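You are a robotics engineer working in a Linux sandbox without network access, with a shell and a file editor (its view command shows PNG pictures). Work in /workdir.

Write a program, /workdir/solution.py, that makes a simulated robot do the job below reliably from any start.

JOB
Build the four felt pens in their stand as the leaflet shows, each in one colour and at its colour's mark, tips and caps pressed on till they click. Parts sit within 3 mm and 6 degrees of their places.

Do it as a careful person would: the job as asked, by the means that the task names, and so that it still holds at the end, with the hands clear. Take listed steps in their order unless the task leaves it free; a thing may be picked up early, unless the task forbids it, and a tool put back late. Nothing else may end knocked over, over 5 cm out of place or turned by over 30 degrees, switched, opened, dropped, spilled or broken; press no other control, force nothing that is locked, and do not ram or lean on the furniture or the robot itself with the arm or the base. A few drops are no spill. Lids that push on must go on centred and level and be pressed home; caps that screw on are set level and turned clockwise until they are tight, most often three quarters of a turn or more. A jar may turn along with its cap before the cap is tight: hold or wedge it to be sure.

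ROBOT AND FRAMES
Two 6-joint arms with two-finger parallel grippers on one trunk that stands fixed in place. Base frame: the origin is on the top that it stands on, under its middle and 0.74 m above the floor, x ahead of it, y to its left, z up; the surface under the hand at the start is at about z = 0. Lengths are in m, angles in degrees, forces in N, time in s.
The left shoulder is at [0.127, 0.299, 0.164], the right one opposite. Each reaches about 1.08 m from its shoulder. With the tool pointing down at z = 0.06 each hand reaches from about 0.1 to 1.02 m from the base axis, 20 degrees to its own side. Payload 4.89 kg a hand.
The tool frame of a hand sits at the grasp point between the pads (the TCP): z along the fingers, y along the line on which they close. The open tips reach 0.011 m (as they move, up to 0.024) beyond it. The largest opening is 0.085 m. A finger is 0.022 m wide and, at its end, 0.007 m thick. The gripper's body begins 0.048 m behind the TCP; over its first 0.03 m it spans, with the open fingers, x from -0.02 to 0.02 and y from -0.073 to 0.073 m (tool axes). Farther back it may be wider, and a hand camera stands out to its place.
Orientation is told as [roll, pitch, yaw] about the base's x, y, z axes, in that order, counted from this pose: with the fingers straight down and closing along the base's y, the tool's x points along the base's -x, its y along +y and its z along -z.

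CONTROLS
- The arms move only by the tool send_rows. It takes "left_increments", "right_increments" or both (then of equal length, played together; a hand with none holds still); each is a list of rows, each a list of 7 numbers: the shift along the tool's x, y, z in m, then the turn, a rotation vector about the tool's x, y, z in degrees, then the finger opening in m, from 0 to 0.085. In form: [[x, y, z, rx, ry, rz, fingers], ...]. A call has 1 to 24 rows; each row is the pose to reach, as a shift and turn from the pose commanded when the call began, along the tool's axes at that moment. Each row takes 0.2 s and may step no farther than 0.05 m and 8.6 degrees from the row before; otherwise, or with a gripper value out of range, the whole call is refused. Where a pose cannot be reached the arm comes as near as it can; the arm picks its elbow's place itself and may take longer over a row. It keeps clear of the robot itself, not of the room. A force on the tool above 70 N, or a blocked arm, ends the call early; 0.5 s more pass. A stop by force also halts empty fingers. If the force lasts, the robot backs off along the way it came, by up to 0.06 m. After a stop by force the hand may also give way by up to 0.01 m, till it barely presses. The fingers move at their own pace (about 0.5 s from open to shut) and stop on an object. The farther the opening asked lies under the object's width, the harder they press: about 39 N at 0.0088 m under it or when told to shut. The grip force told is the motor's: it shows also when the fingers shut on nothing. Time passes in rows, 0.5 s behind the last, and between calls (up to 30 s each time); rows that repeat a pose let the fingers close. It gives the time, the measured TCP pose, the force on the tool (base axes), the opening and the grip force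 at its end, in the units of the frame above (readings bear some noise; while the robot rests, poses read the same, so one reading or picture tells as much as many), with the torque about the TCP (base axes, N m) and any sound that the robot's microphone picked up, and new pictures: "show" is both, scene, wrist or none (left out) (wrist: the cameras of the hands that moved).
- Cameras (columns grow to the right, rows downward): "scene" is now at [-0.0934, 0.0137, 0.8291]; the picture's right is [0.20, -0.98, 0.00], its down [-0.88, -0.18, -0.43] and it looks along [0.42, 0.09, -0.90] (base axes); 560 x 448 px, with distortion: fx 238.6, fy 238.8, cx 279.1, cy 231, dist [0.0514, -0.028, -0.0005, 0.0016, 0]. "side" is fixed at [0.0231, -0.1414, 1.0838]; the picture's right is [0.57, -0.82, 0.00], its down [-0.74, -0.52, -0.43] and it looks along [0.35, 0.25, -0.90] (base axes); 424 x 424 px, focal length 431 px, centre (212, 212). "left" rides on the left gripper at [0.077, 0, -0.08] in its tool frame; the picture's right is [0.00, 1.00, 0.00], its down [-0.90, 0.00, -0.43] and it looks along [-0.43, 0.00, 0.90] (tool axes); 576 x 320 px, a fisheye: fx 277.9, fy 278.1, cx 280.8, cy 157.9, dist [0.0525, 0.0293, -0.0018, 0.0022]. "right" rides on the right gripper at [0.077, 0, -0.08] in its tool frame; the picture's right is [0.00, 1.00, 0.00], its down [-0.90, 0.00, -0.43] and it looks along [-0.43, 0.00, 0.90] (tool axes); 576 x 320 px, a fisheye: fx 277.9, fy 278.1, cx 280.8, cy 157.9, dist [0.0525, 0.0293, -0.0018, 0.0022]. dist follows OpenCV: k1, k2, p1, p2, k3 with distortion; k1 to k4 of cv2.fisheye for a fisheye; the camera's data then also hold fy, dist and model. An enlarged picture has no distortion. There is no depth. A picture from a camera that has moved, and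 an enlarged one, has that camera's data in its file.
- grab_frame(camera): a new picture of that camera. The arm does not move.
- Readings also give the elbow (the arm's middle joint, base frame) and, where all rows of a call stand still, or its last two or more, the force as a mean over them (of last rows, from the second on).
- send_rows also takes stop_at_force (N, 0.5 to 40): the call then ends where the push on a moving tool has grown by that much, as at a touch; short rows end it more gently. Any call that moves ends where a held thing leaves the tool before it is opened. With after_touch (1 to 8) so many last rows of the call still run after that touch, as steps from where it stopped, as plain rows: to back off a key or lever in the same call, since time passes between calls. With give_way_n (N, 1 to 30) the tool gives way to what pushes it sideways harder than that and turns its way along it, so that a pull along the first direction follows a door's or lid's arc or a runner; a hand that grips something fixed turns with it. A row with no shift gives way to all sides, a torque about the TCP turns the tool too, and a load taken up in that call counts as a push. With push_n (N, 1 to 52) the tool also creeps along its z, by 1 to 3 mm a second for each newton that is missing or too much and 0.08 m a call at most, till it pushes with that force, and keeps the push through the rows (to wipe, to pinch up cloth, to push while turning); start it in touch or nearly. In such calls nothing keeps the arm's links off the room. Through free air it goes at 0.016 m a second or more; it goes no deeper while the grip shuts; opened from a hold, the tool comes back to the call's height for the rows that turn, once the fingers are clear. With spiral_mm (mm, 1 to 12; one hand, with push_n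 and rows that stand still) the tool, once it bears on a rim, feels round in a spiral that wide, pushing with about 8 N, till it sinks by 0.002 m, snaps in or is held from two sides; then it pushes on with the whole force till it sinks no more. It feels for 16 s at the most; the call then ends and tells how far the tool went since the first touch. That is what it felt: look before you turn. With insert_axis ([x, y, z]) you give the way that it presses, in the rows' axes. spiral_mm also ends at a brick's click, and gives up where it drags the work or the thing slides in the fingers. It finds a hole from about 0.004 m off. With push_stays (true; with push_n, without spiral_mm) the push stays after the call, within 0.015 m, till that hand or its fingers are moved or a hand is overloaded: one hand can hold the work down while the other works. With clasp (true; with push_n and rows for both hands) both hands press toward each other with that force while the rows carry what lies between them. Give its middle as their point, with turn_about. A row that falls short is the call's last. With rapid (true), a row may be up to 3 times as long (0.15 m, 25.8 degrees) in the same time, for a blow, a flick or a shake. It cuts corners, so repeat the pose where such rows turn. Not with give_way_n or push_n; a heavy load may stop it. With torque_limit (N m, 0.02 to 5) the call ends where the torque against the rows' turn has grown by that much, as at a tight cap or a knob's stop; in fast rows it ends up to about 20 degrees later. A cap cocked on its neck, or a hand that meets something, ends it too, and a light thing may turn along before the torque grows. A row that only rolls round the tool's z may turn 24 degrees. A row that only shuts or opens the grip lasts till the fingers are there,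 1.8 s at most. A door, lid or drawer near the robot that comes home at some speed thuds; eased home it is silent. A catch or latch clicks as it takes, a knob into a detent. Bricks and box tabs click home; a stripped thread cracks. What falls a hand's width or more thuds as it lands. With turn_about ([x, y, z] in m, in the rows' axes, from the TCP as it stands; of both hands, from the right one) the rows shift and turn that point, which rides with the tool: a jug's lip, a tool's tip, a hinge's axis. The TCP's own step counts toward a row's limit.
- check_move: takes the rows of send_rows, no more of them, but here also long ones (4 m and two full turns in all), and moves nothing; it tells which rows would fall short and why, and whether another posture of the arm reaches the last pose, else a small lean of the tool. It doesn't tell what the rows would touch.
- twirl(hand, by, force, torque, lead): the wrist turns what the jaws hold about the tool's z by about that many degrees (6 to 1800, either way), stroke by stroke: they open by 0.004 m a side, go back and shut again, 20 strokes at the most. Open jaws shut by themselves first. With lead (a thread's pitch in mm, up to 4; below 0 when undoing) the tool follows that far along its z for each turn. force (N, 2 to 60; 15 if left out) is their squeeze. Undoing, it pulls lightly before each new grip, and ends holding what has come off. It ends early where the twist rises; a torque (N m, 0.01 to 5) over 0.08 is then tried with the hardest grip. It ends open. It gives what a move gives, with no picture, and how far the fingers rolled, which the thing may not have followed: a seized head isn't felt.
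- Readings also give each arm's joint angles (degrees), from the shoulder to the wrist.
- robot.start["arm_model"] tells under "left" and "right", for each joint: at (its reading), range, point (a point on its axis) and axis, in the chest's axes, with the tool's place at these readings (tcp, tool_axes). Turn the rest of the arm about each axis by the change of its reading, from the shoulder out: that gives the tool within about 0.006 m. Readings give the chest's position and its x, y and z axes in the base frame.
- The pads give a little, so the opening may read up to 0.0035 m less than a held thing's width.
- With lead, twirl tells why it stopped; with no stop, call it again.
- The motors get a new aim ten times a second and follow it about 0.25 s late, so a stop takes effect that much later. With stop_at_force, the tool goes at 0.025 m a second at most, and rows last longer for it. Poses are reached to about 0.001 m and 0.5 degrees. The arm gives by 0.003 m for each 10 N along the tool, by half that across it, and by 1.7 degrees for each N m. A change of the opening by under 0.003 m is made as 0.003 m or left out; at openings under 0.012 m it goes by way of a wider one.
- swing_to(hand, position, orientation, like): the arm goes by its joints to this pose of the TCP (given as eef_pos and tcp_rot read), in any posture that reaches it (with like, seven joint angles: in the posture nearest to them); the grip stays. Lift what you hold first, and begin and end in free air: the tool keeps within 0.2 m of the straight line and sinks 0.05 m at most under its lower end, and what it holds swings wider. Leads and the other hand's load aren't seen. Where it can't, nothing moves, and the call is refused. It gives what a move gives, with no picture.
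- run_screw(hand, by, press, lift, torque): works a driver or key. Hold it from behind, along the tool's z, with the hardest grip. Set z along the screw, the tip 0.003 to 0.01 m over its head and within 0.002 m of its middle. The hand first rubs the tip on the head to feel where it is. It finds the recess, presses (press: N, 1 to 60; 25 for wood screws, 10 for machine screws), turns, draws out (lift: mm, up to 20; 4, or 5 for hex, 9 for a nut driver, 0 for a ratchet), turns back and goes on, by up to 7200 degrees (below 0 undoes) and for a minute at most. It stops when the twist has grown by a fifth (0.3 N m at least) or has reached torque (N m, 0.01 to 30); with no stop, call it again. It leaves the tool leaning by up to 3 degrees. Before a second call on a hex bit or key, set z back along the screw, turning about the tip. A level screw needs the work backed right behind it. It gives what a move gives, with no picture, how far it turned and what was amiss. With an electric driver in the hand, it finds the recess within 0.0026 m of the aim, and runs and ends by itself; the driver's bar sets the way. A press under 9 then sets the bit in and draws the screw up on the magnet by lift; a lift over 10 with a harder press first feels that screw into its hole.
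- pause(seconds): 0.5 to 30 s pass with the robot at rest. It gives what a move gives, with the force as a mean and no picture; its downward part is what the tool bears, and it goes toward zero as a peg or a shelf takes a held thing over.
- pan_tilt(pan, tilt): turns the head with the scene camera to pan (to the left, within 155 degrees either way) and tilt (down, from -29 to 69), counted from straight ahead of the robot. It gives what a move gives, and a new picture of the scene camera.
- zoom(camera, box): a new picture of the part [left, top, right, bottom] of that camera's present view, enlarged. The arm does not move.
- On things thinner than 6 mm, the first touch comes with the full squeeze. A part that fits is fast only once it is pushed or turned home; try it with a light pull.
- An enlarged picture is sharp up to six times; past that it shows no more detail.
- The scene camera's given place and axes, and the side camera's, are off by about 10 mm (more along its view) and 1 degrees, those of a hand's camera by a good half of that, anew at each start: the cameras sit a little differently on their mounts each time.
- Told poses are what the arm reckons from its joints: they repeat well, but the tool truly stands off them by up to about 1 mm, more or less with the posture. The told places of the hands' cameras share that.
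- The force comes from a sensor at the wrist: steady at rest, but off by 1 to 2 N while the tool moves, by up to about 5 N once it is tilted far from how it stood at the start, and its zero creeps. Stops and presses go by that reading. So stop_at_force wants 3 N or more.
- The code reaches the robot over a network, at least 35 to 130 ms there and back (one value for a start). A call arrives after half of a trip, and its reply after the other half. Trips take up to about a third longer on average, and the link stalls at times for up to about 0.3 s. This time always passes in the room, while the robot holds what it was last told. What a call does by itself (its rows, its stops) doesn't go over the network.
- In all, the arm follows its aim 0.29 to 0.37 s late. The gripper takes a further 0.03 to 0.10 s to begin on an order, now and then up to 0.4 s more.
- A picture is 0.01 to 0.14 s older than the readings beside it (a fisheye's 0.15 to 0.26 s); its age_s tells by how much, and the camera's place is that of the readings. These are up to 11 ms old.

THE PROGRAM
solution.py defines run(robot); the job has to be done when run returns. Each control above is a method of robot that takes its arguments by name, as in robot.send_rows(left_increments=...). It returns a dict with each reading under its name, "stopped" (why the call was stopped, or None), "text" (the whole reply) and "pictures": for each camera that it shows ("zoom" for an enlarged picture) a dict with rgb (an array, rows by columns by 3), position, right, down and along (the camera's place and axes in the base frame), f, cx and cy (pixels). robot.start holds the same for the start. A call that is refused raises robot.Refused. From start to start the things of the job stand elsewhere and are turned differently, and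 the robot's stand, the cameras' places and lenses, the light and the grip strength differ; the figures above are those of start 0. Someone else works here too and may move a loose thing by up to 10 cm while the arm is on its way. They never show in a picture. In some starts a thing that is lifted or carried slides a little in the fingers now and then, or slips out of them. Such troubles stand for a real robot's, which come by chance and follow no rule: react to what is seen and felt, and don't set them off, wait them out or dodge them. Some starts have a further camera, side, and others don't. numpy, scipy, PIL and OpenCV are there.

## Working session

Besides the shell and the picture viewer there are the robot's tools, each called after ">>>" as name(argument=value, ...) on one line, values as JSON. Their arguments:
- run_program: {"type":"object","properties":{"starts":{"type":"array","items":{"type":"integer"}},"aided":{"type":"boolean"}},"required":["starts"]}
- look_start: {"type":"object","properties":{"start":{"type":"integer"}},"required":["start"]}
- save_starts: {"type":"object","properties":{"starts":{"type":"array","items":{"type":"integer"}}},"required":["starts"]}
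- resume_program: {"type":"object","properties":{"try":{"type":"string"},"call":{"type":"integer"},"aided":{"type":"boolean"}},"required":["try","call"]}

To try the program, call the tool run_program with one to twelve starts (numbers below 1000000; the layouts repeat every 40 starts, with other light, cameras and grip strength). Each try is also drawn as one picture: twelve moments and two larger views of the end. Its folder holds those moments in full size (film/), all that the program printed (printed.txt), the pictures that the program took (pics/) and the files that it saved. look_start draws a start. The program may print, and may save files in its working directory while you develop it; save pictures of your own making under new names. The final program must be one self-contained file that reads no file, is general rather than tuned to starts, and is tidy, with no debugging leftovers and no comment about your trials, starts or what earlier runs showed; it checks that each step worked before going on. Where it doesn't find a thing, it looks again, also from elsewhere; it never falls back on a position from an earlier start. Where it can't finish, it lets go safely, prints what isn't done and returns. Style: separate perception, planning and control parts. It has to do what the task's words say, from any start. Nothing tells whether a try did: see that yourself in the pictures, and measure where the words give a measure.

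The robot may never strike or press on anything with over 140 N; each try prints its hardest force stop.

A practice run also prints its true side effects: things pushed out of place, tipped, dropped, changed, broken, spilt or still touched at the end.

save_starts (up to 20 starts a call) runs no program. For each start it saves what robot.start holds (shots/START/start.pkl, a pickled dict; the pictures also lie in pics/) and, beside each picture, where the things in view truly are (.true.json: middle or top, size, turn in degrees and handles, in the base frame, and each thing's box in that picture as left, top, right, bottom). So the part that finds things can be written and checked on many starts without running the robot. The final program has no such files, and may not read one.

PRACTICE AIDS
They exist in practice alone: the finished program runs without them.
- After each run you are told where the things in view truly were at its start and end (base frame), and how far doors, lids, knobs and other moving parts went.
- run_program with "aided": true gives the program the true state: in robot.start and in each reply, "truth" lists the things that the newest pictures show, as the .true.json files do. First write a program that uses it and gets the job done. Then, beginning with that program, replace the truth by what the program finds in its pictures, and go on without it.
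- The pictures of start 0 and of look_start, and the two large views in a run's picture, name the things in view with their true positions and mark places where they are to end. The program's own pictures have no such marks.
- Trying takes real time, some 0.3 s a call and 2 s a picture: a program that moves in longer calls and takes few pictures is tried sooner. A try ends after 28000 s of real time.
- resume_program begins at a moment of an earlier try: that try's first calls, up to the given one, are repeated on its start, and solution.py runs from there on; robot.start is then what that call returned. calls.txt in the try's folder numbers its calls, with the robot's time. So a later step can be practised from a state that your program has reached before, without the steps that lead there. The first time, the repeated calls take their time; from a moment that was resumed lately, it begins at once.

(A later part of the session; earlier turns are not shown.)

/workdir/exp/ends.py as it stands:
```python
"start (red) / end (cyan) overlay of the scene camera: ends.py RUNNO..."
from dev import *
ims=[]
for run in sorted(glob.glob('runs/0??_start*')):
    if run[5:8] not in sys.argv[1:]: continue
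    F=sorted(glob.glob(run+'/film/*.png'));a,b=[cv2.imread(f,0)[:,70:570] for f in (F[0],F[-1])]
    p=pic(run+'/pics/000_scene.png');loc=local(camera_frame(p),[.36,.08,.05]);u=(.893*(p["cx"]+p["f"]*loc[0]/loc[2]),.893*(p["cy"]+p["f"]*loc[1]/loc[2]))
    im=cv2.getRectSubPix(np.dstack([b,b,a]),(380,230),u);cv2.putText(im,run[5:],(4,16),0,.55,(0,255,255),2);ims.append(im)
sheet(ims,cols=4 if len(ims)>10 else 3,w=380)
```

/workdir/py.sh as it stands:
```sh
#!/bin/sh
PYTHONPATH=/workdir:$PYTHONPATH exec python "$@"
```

```bash
cd /workdir && cat build.sh && cat src/60_job.py
```

```text
#!/bin/sh
# build.sh [final]: joins src/*.py (plus the debug hooks unless "final") into solution.py
cd /workdir
if [ "$1" = final ]; then cat src/*.py > solution.py; else cat src/*.py dbg/debug.py $1 > solution.py; fi
python -c "import ast;ast.parse(open('solution.py').read())" && python solution.py && wc -l solution.py
# ======================================================================================
# The job
# ======================================================================================

TRIES_PER_PART = 20
SHARED_STRIP = 0.07  # how far beyond the middle of the table an arm's survey is trusted
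CONE_GAP, CONE_HEIGHT = 9 * MM, 27 * MM  # fingers this far apart bear on a tip at this height
TIP_GIVE = 0.6 * MM  # a tip that gives less to a light push stands on the barrel's rim

# Sideways shifts with which a part that caught on a rim is offered again.
NUDGES = 1.3 * MM * np.array([[0, 0], [-1, 0], [1, 0], [0, 1], [0, -1], [-1, 1], [1, -1], [-1, -1],
                              [1, 1], [-2, 0], [2, 0]])


class Job:
    """Builds the pens step by step; one arm works while the other rests at its side."""

    def __init__(self, robot):
        self.arms = [Arm(robot, side) for side in ("left", "right")]
        self.arm = self.arms[0]  # the one that moved last
        self.world = World()
        self.done = set()  # (shape, colour) of the parts that were felt or heard to be home
        self.mistakes = []  # parts that a closer look did not find where they seemed to be
        self.misread = {}  # (shape, colour): a cap as it seemed to lie, but the wrong way round
        self.lost = {}  # (shape, colour): where the part slipped out of the fingers
        self.searches = 0  # how often the whole table was searched
        self.stale = False  # whether things may have moved since the last survey

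    # ---------------------------------------------------------------- moving about

    def space(self, arm, but=None):
        other, = (each for each in self.arms if each is not arm)
        return Space(arm.base, self.world.solids(but) + rest_posture(other.base, other.load).solids)

    def rest(self, arm):
        """Takes an arm out to its own side, if need be with less than the usual room."""
        goal = rest_posture(arm.base, arm.load).frame
        if np.abs(arm.aim - goal).max() < 0.02:
            return
        for gap in np.array([6, 0, -15, -40]) * MM:
            routes = self.space(arm).routes(arm.aim, goal, [arm.width] * 2, arm.load, gap)
            raised, rows = next(routes, (None, None))
            if rows and arm.go_over(raised, rows, goal):
                return
        raise Setback(f"the {arm.side} arm cannot get out of the way")

    def travel(self, arm, frames, opening=None, height=0.0):
        """Like Arm.travel, after the other arm has made room."""
        for other in self.arms:
            if other is not arm:
                self.rest(other)
        self.arm = arm
        return arm.travel(self.space(arm), frames, opening, height)

    def approach(self, frames_for, height=0.0, opening=None):
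        """Takes either hand over one of the frames planned for it; returns that frame, or None."""
        for arm in self.ready_arms():
            frames = list(frames_for(arm))
            number = self.travel(arm, frames, opening, height) if frames else None
            if number is not None:
                return frames[number]
        return None

    def ready_arms(self):
        return sorted(self.arms, key=lambda arm: arm is not self.arm)

    def nearest_arms(self, point):
        return sorted(self.arms, key=lambda arm: norm(arm.base - point))

    # ---------------------------------------------------------------- finding things

    def scan(self, arm, repeat):
        """Pictures from high above of an arm's half of the table."""
        views = []
        for spot, goal in survey_poses(arm.base, repeat):
            if self.travel(arm, [goal], None if arm.load else WIDE_OPEN) is not None:
                views.append(arm.look(spot + 0.21 * heading(YAWS[::6])))
                views[-1].fingers += moved(arm.load, arm.aim).solids if arm.load else []
        return views

    def prepare(self):
        """Looks the table over and calibrates each hand's camera on the stand."""
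        for arm in sorted(self.arms, key=lambda each: -abs(each.aim[1, 3])):
            if not self.stale:
                arm.follow(straight(arm.aim, drawn_back(arm.aim)))
            self.rest(arm)
        left = self.arms[0]
        left.set_fingers(WIDE_OPEN)
        self.world.walls = find_walls(left.look([*NEAREST_WALLS, 0] + 0.28 * heading(YAWS)))
        self.searches += self.stale
        scans = {arm: self.scan(arm, self.searches) for arm in self.arms}
        for arm, views in scans.items():
            arm.camera.set_balance(views)
        self.find_furniture(renewed(scans))
        for arm in reversed(self.arms):
            self.calibrate(arm)
        self.take_stock(renewed(scans))

    def calibrate(self, arm):
        stand = self.world.stand
        views = (arm.look(stand.middle + 0.125 * heading(YAWS))
                 for goal in calibration_poses(stand) if self.travel(arm, [goal]) is not None)
        if not calibrate(arm.camera, list(itertools.islice(views, 7))):
            raise Setback(f"the {arm.side} hand's camera could not be calibrated")

    def find_furniture(self, scans):
        world, views = self.world, sum(scans.values(), [])
        if not views:
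            raise Setback("neither hand can get over the table")
        world.leaflet = find_leaflet(views) or world.leaflet
        stand = next(filter(None, map(find_stand, filter(None, [views, *scans.values()]))), None)
        if not stand:
            raise Setback("the stand is nowhere to be seen")
        rack, board = find_holders(views, stand)
        world.stand, world.rack, world.board = stand, rack or world.rack, board or world.board

    def take_stock(self, scans):
        """Notes, from each arm's views, where the blocks and the parts still needed are."""
        world, all_views = self.world, sum(scans.values(), [])
        self.find_furniture(scans)
        world.holes = world.holes or read_marks(world.stand, all_views)
        world.loose = {}
        self.note_parts([(part, trust) for arm, views in scans.items() if views
                         for part, trust in self.search(views)
                         if part.middle[1] * np.sign(arm.base[1]) > -SHARED_STRIP])
        if world.board:
            world.board = face_board(world.board, all_views, world.loose.values())
        self.stale = False

    def survey(self, repeat=0):
        self.take_stock({arm: self.scan(arm, repeat) for arm in self.ready_arms()})

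    def wanted(self):
        held = [arm.load.key for arm in self.arms if arm.load]
        return [(shape, colour) for shape in STEPS for colour in COLOURS
                if shape not in self.world.built[colour] and (shape, colour) not in held]

    def search(self, views):
        world = self.world
        known = world.pens() + world.stand.prints + (world.leaflet.solids if world.leaflet else [])
        shapes = [shape for shape in STEPS if any(shape is each for each, _ in self.wanted())]
        return find_parts(shapes, views, world.blocks, known, world.loose.values())

    def doubts(self, part):
        """How often this part was already looked for in vain at this place."""
        return sum(each.key == part.key and norm(each.middle - part.middle) < 0.012
                   for each in self.mistakes)

    def righted(self, part):
        """A part, end for end if a closer look found it the other way round at this place."""
        wrong = self.misread.get(part.key)
        same = wrong and max(norm(wrong.at(0) - part.at(0)), norm(wrong.top - part.top)) < 0.012
        return part.reverse if same else part

    def note_parts(self, sightings):
        loose = self.world.loose
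        sightings = [(part, trust * 0.75 ** self.doubts(part)) for part, trust in sightings]
        for part, _ in distinct(sightings, LEAST_TRUST):
            if part.key in self.wanted() and not any(map(part.overlaps, loose.values())):
                loose.setdefault(part.key, self.righted(part))

    def missed(self, part):
        self.mistakes.append(part)
        return Setback(f"the {part} is not where it was")

    def absent(self, shape, colour):
        """Notes that a part is not in its pen, so that it is looked for everywhere again."""
        self.world.built[colour] = [each for each in self.world.built[colour] if each is not shape]
        self.mistakes = [each for each in self.mistakes if each.key != (shape, colour)]
        return Setback(f"the {colour} {shape.name} is missing")

    def close_views(self, part, radius):
        """Two pictures of a part from close by and well apart, by an arm that can take them."""
        for arm in self.nearest_arms(part.middle):
            views = []
            for offset in sight_lines(part, self.world.solids(part.key)):
                if views and angle_between(offset, views[0].eye - part.middle) < 28 * DEG:
                    continue
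                goals = viewpoints(self.space(arm), arm.aim, part.middle, offset)
                if self.travel(arm, goals, WIDE_OPEN) is not None:
                    views.append(arm.look(around(part.middle, radius)))
                if len(views) == 2:
                    return views
        raise self.missed(part)

    def inspect(self, part):
        """Finds a lying part and its neighbours more exactly."""
        if part.upright:
            return part
        world, radius = self.world, 0.04 + part.shape.length / 1.4
        views = self.close_views(part, radius)
        for name in ("stand", "rack", "board"):
            block = getattr(world, name)
            if block and sum(view.sees(block.rim).sum() for view in views) > 30:
                block, support = fit_outline(block, views, (1, 1, 0.5, 0.05, 0.05, 0.5), 3 * MM)
                if support < 0.3:
                    raise Setback(f"the {name} has moved")
                setattr(world, name, block)
        sightings = [(each, trust) for each, trust in self.search(views)
                     if norm(each.middle - part.middle) < radius]
        near = [world.loose.pop(key) for key, each in list(world.loose.items())
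                if norm(each.middle - part.middle) < radius + 0.02]
        self.note_parts(sightings + [(each, FAIR_TRUST) for each in near if each.key != part.key])
        if part.key not in world.loose:
            raise self.missed(part)
        return world.loose[part.key]

    def confirm(self, arm, part):
        """Looks past the fingers at a part; returns how far it is from where it was thought.

        If something hides the part from there, the fingers have to tell by feel.
        """
        view = arm.look(around(part.middle, 0.6 * part.shape.length + 0.01))
        view.fingers += self.world.pens()
        if not (part.upright or view.sees(part.middle[None], self.world.stand.solids)[0]):
            return np.zeros(3)
        seen, trust = refine_part(part, [view], self.world.blocks)
        if part.shape is CAP:
            _, trust_reversed = refine_part(part.reverse, [view], self.world.blocks)
            if trust_reversed > max(trust, LEAST_TRUST) + 0.05:
                self.misread[part.key] = part
                raise Setback(f"the {part} is the other way round")
        height = part.shape.grip[0]
        shift = (seen.at(height) - part.at(height)) * [1, 1, part.upright]
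        if trust < LEAST_TRUST or seen.colour != part.colour or norm(shift) > 3.5 * MM:
            raise self.missed(part)
        return shift

    def follow_stand(self, view, screens=()):
        """Notes the stand's exact place from a close view; tells whether it is still there."""
        stand, support = fit_outline(self.world.stand, [view], (2, 2, 1, 0.1, 0.1, 1), 3 * MM,
                                     [*screens, *self.world.pens()])
        if support > 0.45:
            self.world.stand = stand
        return support > 0.45

    def find_seat(self, view, shape, colour, screens):
        """Where exactly a part has to go, from a close view of its place."""
        world = self.world
        found = self.follow_stand(view, screens)
        seat = world.seated(shape, colour)
        if shape is not BARREL:
            pen, support = fit_outline(world.seated(TIPPED if shape is CAP else BARREL, colour),
                                       [view], (0.6, 0.6, 0.3, 0.5, 0.5, 1), 2 * MM,
                                       [*screens, *world.pens(colour), *world.stand.solids])
            rim, found = pen.at(shape.seat + entry_depth(shape)), support > 0.4
            seat = replace(seat, frame=pose(np.eye(3), rim - entry_depth(shape) * UP))
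        if not found:
            raise Setback("the stand has moved")
        return seat

    # ---------------------------------------------------------------- taking parts

    def fetch(self, shape, colour):
        """Finds a part and takes it. One that seems to have fallen into its place is left there."""
        world, key = self.world, (shape, colour)
        if key not in world.loose or self.doubts(world.loose[key]):
            self.searches += 1
            self.survey(self.searches)
        part, seat = world.loose.get(key), world.seated(*key)
        if part and not (part.upright and part.overlaps(seat)):
            self.take(self.inspect(part))
        elif shape is not CORE or (key in self.lost and seat.is_under(self.lost[key])):
            world.place(key)
        else:
            raise self.absent(shape, colour)

    def take(self, part):
        """Takes a part so that it can be fitted; failing that, moves it or a neighbour away."""
        seat = self.world.seated(*part.key)
        for arm in self.nearest_arms(part.middle):
            if self.pick(arm, part, direct_grasps(part, seat, self.space(arm, part.key),
                                                  self.space(arm, part.colour))):
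                return
        neighbours = (self.inspect(each) for each in self.world.neighbours(part))
        if not any(map(self.clear_away, itertools.chain([part], neighbours))):
            raise Setback(f"there is no room to take the {part}")

    def clear_away(self, part):
        """Carries or rolls a part into the open; tells whether there is room for either."""
        arms = self.nearest_arms(part.middle)
        for arm in arms:
            if self.pick(arm, part, free_grasps(self.space(arm, part.key), laying_grasps(part))):
                self.lay_down(arm)
                return True
        return not part.upright and any(self.roll(arm, part) for arm in arms)

    def pick(self, arm, part, grasps):
        """Takes a part with the first grasp that the arm can get to; tells whether there is one."""
        for grasp in itertools.islice(grasps, 8):
            if self.travel(arm, [grasp.frame], grasp.opening, grasp.lift) is not None:
                break
        else:
            return False
        goal = shifted(grasp.frame, self.confirm(arm, part))
        arrived = (arm.feel(shifted(goal, (grasp.lift - 0.6 * HOVER) * UP), pace=6 * MM)
                   and arm.feel(goal, pace=4 * MM))
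        if not arrived:
            if arm.frame[2, 3] - goal[2, 3] > 2 * MM:
                raise Setback(f"the fingers met something on their way to the {part}")
            arm.follow([shifted(arm.aim, MM * UP)])
        arm.grip(grasp.width)
        del self.world.loose[part.key]
        if abs(arm.width - grasp.width) > 3.5 * MM:
            arm.set_fingers(grasp.opening)
            raise self.missed(part)
        arm.load = moved(grasp.held, inverse(arm.frame) @ goal)
        arm.rise(max(grasp.lift, part.shape.sunk + 0.025))
        return True

    def lay_down(self, arm):
        """Lays the held part on a free spot of the table."""
        for frame in itertools.islice(layings(self.space(arm), arm.load, arm.aim), 12):
            if self.travel(arm, [frame], height=0.012) is not None:
                break
        else:
            raise Setback(f"there is no room to lay down the {arm.load}")
        arm.feel(frame, pace=2 * MM)
        self.world.loose[arm.load.key] = moved(arm.load, frame)
        self.let_go(arm, laying_opening(arm.load))

    def let_go(self, arm, opening, height=0.05):
        arm.set_fingers(opening)
        arm.load = None
        arm.rise(height)

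    def roll(self, arm, part):
        """Rolls a part away from what it lies against; tells whether there is room for that."""
        strokes = list(itertools.islice(rolls(self.space(arm, part.key), part), 40))
        number = self.travel(arm, [frame for frame, _ in strokes], 0.03, HOVER) if strokes else None
        if number is None:
            return False
        frame, stroke = strokes[number]
        frame = shifted(frame, self.confirm(arm, part))
        arm.set_fingers(0)
        if abs(arm.sound_out(frame, 3)) > 2.5 * MM:
            raise Setback(f"the fingertips did not land on the {part}")
        arm.follow([shifted(arm.aim, -1.5 * MM * UP)])
        arm.feel(shifted(arm.aim, stroke), BUMP_FORCE)
        arm.rise(0.04)
        self.world.loose[part.key] = moved(part, pose(np.eye(3), stroke * [0.5, 0.5, 0]))
        return True

    def has_lost_load(self, arm):
        """Tells whether the fingers have shut on nothing, and notes where that was."""
        if not arm.load or arm.width > 1.3 * arm.load.shape.radius:
            return False
        print(f"The {arm.load} slipped out of the fingers.")
        self.lost[arm.load.key], arm.load = apply(arm.frame, arm.load.at(0)), None
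        return True

    def check_grip(self, arm):
        if self.has_lost_load(arm):
            raise Setback("the hand is empty")

    # ---------------------------------------------------------------- fitting parts

    def line_up(self, arm):
        """Looks at the held part over its place; returns the tool frame that seats it, and it."""
        shape, colour = arm.load.key
        rim = self.world.seated(shape, colour).at(entry_depth(shape))
        top = apply(arm.aim, arm.load.top)
        view = arm.look(np.vstack([around(rim, 0.05), around(top, 0.012)]))
        self.check_grip(arm)
        part, trust = fit_held(moved(arm.load, arm.aim), view, arm.aim)
        if trust < 0.35:
            raise Setback(f"the {part} has shifted in the fingers")
        arm.load = moved(part, inverse(arm.aim))
        seat = self.find_seat(view, shape, colour, part.solids)
        upright = turned(arm.aim, swing(part.axis, UP), part.at(0))
        return shifted(upright, seat.at(0) - part.at(0)), seat

    def fit(self, arm):
        """Puts the held part into its place in the pen, and lets go of it."""
        shape, colour = arm.load.key
        depth = entry_depth(shape)
        frames = fittings(self.space(arm, colour), arm.load, self.world.seated(shape, colour))
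        if self.travel(arm, frames, height=depth + HOVER) is not None:
            for nudge in NUDGES:
                home, seat = self.line_up(arm)
                home = shifted(home, np.c_[np.cross(home[:3, 1], UP), home[:3, 1]] @ nudge)
                arm.clicks = 0
                if self.insert(arm, home, seat):
                    self.world.place(seat.key)
                    self.let_go(arm, release_opening(shape), 0.055)
                    return
                print(f"The {seat} did not go in.")
                arm.rise(home[2, 3] + depth + HOVER - arm.aim[2, 3])
        self.lay_down(arm)

    def insert(self, arm, home, seat):
        """Goes down to the frame that seats the held part; tells whether the part went in."""
        shape, unloaded = seat.shape, arm.force[2]
        depth = entry_depth(shape)
        if arm.feel(shifted(home, (depth + 3 * MM) * UP), pace=6 * MM):
            if shape is TIP:
                return arm.press(home[2, 3] - MM, unloaded, TIP_GIVE)
            if arm.feel(shifted(home, (depth - 5 * MM) * UP), pace=1.6 * MM):
                arm.feel(shifted(home, (finger_stop(home, shape, seat) + 0.5 * MM) * UP), 5, 5 * MM)
        self.check_grip(arm)
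        entered = depth - (arm.frame[2, 3] - home[2, 3])
        return entered > (depth - 9 * MM if shape is CAP else 6 * MM)

    def poise(self, part, height, opening):
        """Goes over a part in a pen; returns the tool frame with the fingertips at its height."""
        frame = self.approach(lambda arm: upright_grips(
            self.space(arm, part.colour), part.at(height), YAWS, opening), 0.04, opening)
        if frame is None:
            raise Setback(f"neither hand can get over the {part}")
        if not self.follow_stand(self.arm.look(around(part.top - 0.03 * UP, 0.07))):
            raise Setback("the stand has moved")
        return shifted(frame, self.world.seated(*part.key).top - part.top)

    def drive_home(self, shape, colour):
        """Feels with the fingertips that a part is in its place, and presses it till it clicks.

        A barrel or core only has to be all the way down. A tip is pressed on its cone.
        """
        part = self.world.seated(BARREL if shape is CORE else shape, colour)
        contact = (CONE_HEIGHT, CONE_GAP) if shape is TIP else (part.shape.length, 0)
        frame = self.poise(part, *contact)
        arm, unloaded = self.arm, self.arm.force[2]
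        arm.follow([shifted(frame, 0.038 * UP)])
        gap = arm.sound_out(frame, TOUCH_FORCE)
        if shape in (TIP, CAP) and gap > -3 * MM and not arm.clicks:
            arm.press(frame[2, 3] - 4 * MM, unloaded)
            gap = 0 if arm.clicks else arm.frame[2, 3] - frame[2, 3]
        if shape is TIP:
            arm.set_fingers(release_opening(TIP))
        arm.rise(0.04)
        if gap <= -3 * MM:
            raise self.absent(shape, colour)
        if gap > 3.5 * MM:
            raise Setback(f"the {colour} {shape.name} did not go home")

    def view_clip(self, colour):
        """Looks down on a pen; returns its cap and the direction of the clip."""
        top = self.world.seated(CAP, colour).top
        if self.approach(lambda arm: viewpoints(self.space(arm), arm.aim, top, 0.16 * UP)) is None:
            raise Setback(f"neither hand can get over the {colour} pen")
        view = self.arm.look(around(top, 0.045))
        self.follow_stand(view)
        cap, trust = refine_part(self.world.seated(CAP, colour), [view], [])
        clip = find_clip(cap, view)
        if trust < LEAST_TRUST or clip is None:
            raise self.absent(CAP, colour)
        return cap, clip

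    def twist(self, cap, clip, angle):
        """Takes a cap beside its clip and turns it; tells whether a hand has room for that."""
        frame = self.approach(lambda arm: twisting_grips(
            self.space(arm, cap.colour), cap, clip, angle), 0.032, TWISTING_OPENING)
        if frame is None:
            return False
        arm = self.arm
        if arm.feel(frame, pace=6 * MM):
            arm.set_fingers(2 * CAP.radius - 3.3 * MM)
            arm.follow(straight(arm.aim, turned(arm.aim, turn(angle * UP), arm.aim[:3, 3])))
        self.let_go(arm, TWISTING_OPENING, 0.04)
        return True

    def turn_clip(self, colour):
        """Turns a cap till its clip points along the stand, as on the leaflet."""
        for _ in range(7):
            cap, clip = self.view_clip(colour)
            error = wrap(bearing(self.world.stand.frame[:3, 0]) - clip)
            if abs(error) < 3 * DEG:
                return
            angles = dict.fromkeys(np.clip(error, -limit, limit) for limit in TWIST_LIMITS)
            if not any(self.twist(cap, clip, angle) for angle in angles):
                break
        raise Setback(f"the {colour} cap's clip does not point the right way")

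    def secure(self, shape, colour):
        """Makes sure that a part which was put in its place is home and the right way round."""
        if shape is CAP:
            self.turn_clip(colour)
        if not any(arm.clicks for arm in self.arms):
            self.drive_home(shape, colour)
        if shape is CAP:
            self.turn_clip(colour)
        self.done.add((shape, colour))

    # ---------------------------------------------------------------- the whole job

    def recover(self):
        """After a setback: lifts the hands clear and marks what is known as doubtful."""
        self.stale = True
        for arm in self.arms:
            arm.settle()
            if arm.aim[2, 3] < 0.22:
                arm.follow(straight(arm.aim, shifted(arm.aim, 0.07 * UP), 0.012))
            self.has_lost_load(arm)

    def attempt(self, step, *arguments):
        """Does a step and tells whether it worked; after a setback it gets the hands clear."""
        try:
            step(*arguments)
        except Setback as setback:
            print(f"Looking again, since {setback}.")
            self.recover()
            return False
        return True

    def advance(self, shape, colour):
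        """Does the next things that bring a part nearer to its place."""
        for arm in self.arms:
            arm.clicks = 0
        if self.stale:
            self.survey()
        if shape not in self.world.built[colour] and not any(arm.load for arm in self.arms):
            self.fetch(shape, colour)
        for arm in self.arms:
            if arm.load:
                self.fit(arm)
        if shape in self.world.built[colour]:
            self.secure(shape, colour)

    def build(self):
        """Takes the leaflet's steps in order; a part that gives trouble waits for the others."""
        colours = COLOURS
        for shape in STEPS:
            tries = dict.fromkeys(colours, 0)
            while tries:
                held = [arm.load.colour for arm in self.arms if arm.load]
                colour = held[0] if held else min(tries, key=lambda each: tries[each] // 2)
                self.attempt(self.advance, shape, colour)
                tries[colour] += 1
                if (shape, colour) in self.done or tries[colour] == TRIES_PER_PART:
                    self.empty_hands()
                    del tries[colour]
            colours = [colour for colour in colours if (shape, colour) in self.done]

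    def empty_hands(self):
        for arm in self.arms:
            for _ in range(3):
                if arm.load:
                    self.attempt(self.lay_down, arm)
            if arm.load:
                arm.feel(shifted(arm.aim, -arm.aim[2, 3] * UP), pace=5 * MM)
                self.attempt(self.let_go, arm, laying_opening(arm.load))

    def finish(self):
        for arm in self.arms:
            self.attempt(self.rest, arm)
        missing = [f"{colour} {shape.name}" for shape in STEPS for colour in COLOURS
                   if (shape, colour) not in self.done]
        print("Not fitted: " + ", ".join(missing) + "." if missing else "All four pens are built.")


def run(robot):
    job = Job(robot)
    if any(job.attempt(job.prepare) for _ in range(4)):
        job.build()
    job.finish()
```

```bash
cd /workdir && ./py.sh exp/ends.py 033 && cp solution.py /tmp/final_036.py && rm -rf /tmp/src_036 && cp -r src /tmp/src_036 && ls runs | sed -n 's/.*_start//p' | sort -n | uniq | tr '\n' ' '
```

```text
0 1 2 3 4 5 6 7 8 9 10 11 12 13 14 15 16 17 18 19 20 21 22 23 24 25 26 27 28 29 41 44 45 46 47 49 50 51 54 55 56 57 58 60 62 63 65 66 67 68 81 84 89 90 91 96 98 100 102 103 105 106 107 108 120 125 126 128 132 135 137 139 172 175 177 178 179 180 186 189 201 202 203 204 209 213 221 224 247 251 254 256 257 263 
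```

View /workdir/pics/m.png

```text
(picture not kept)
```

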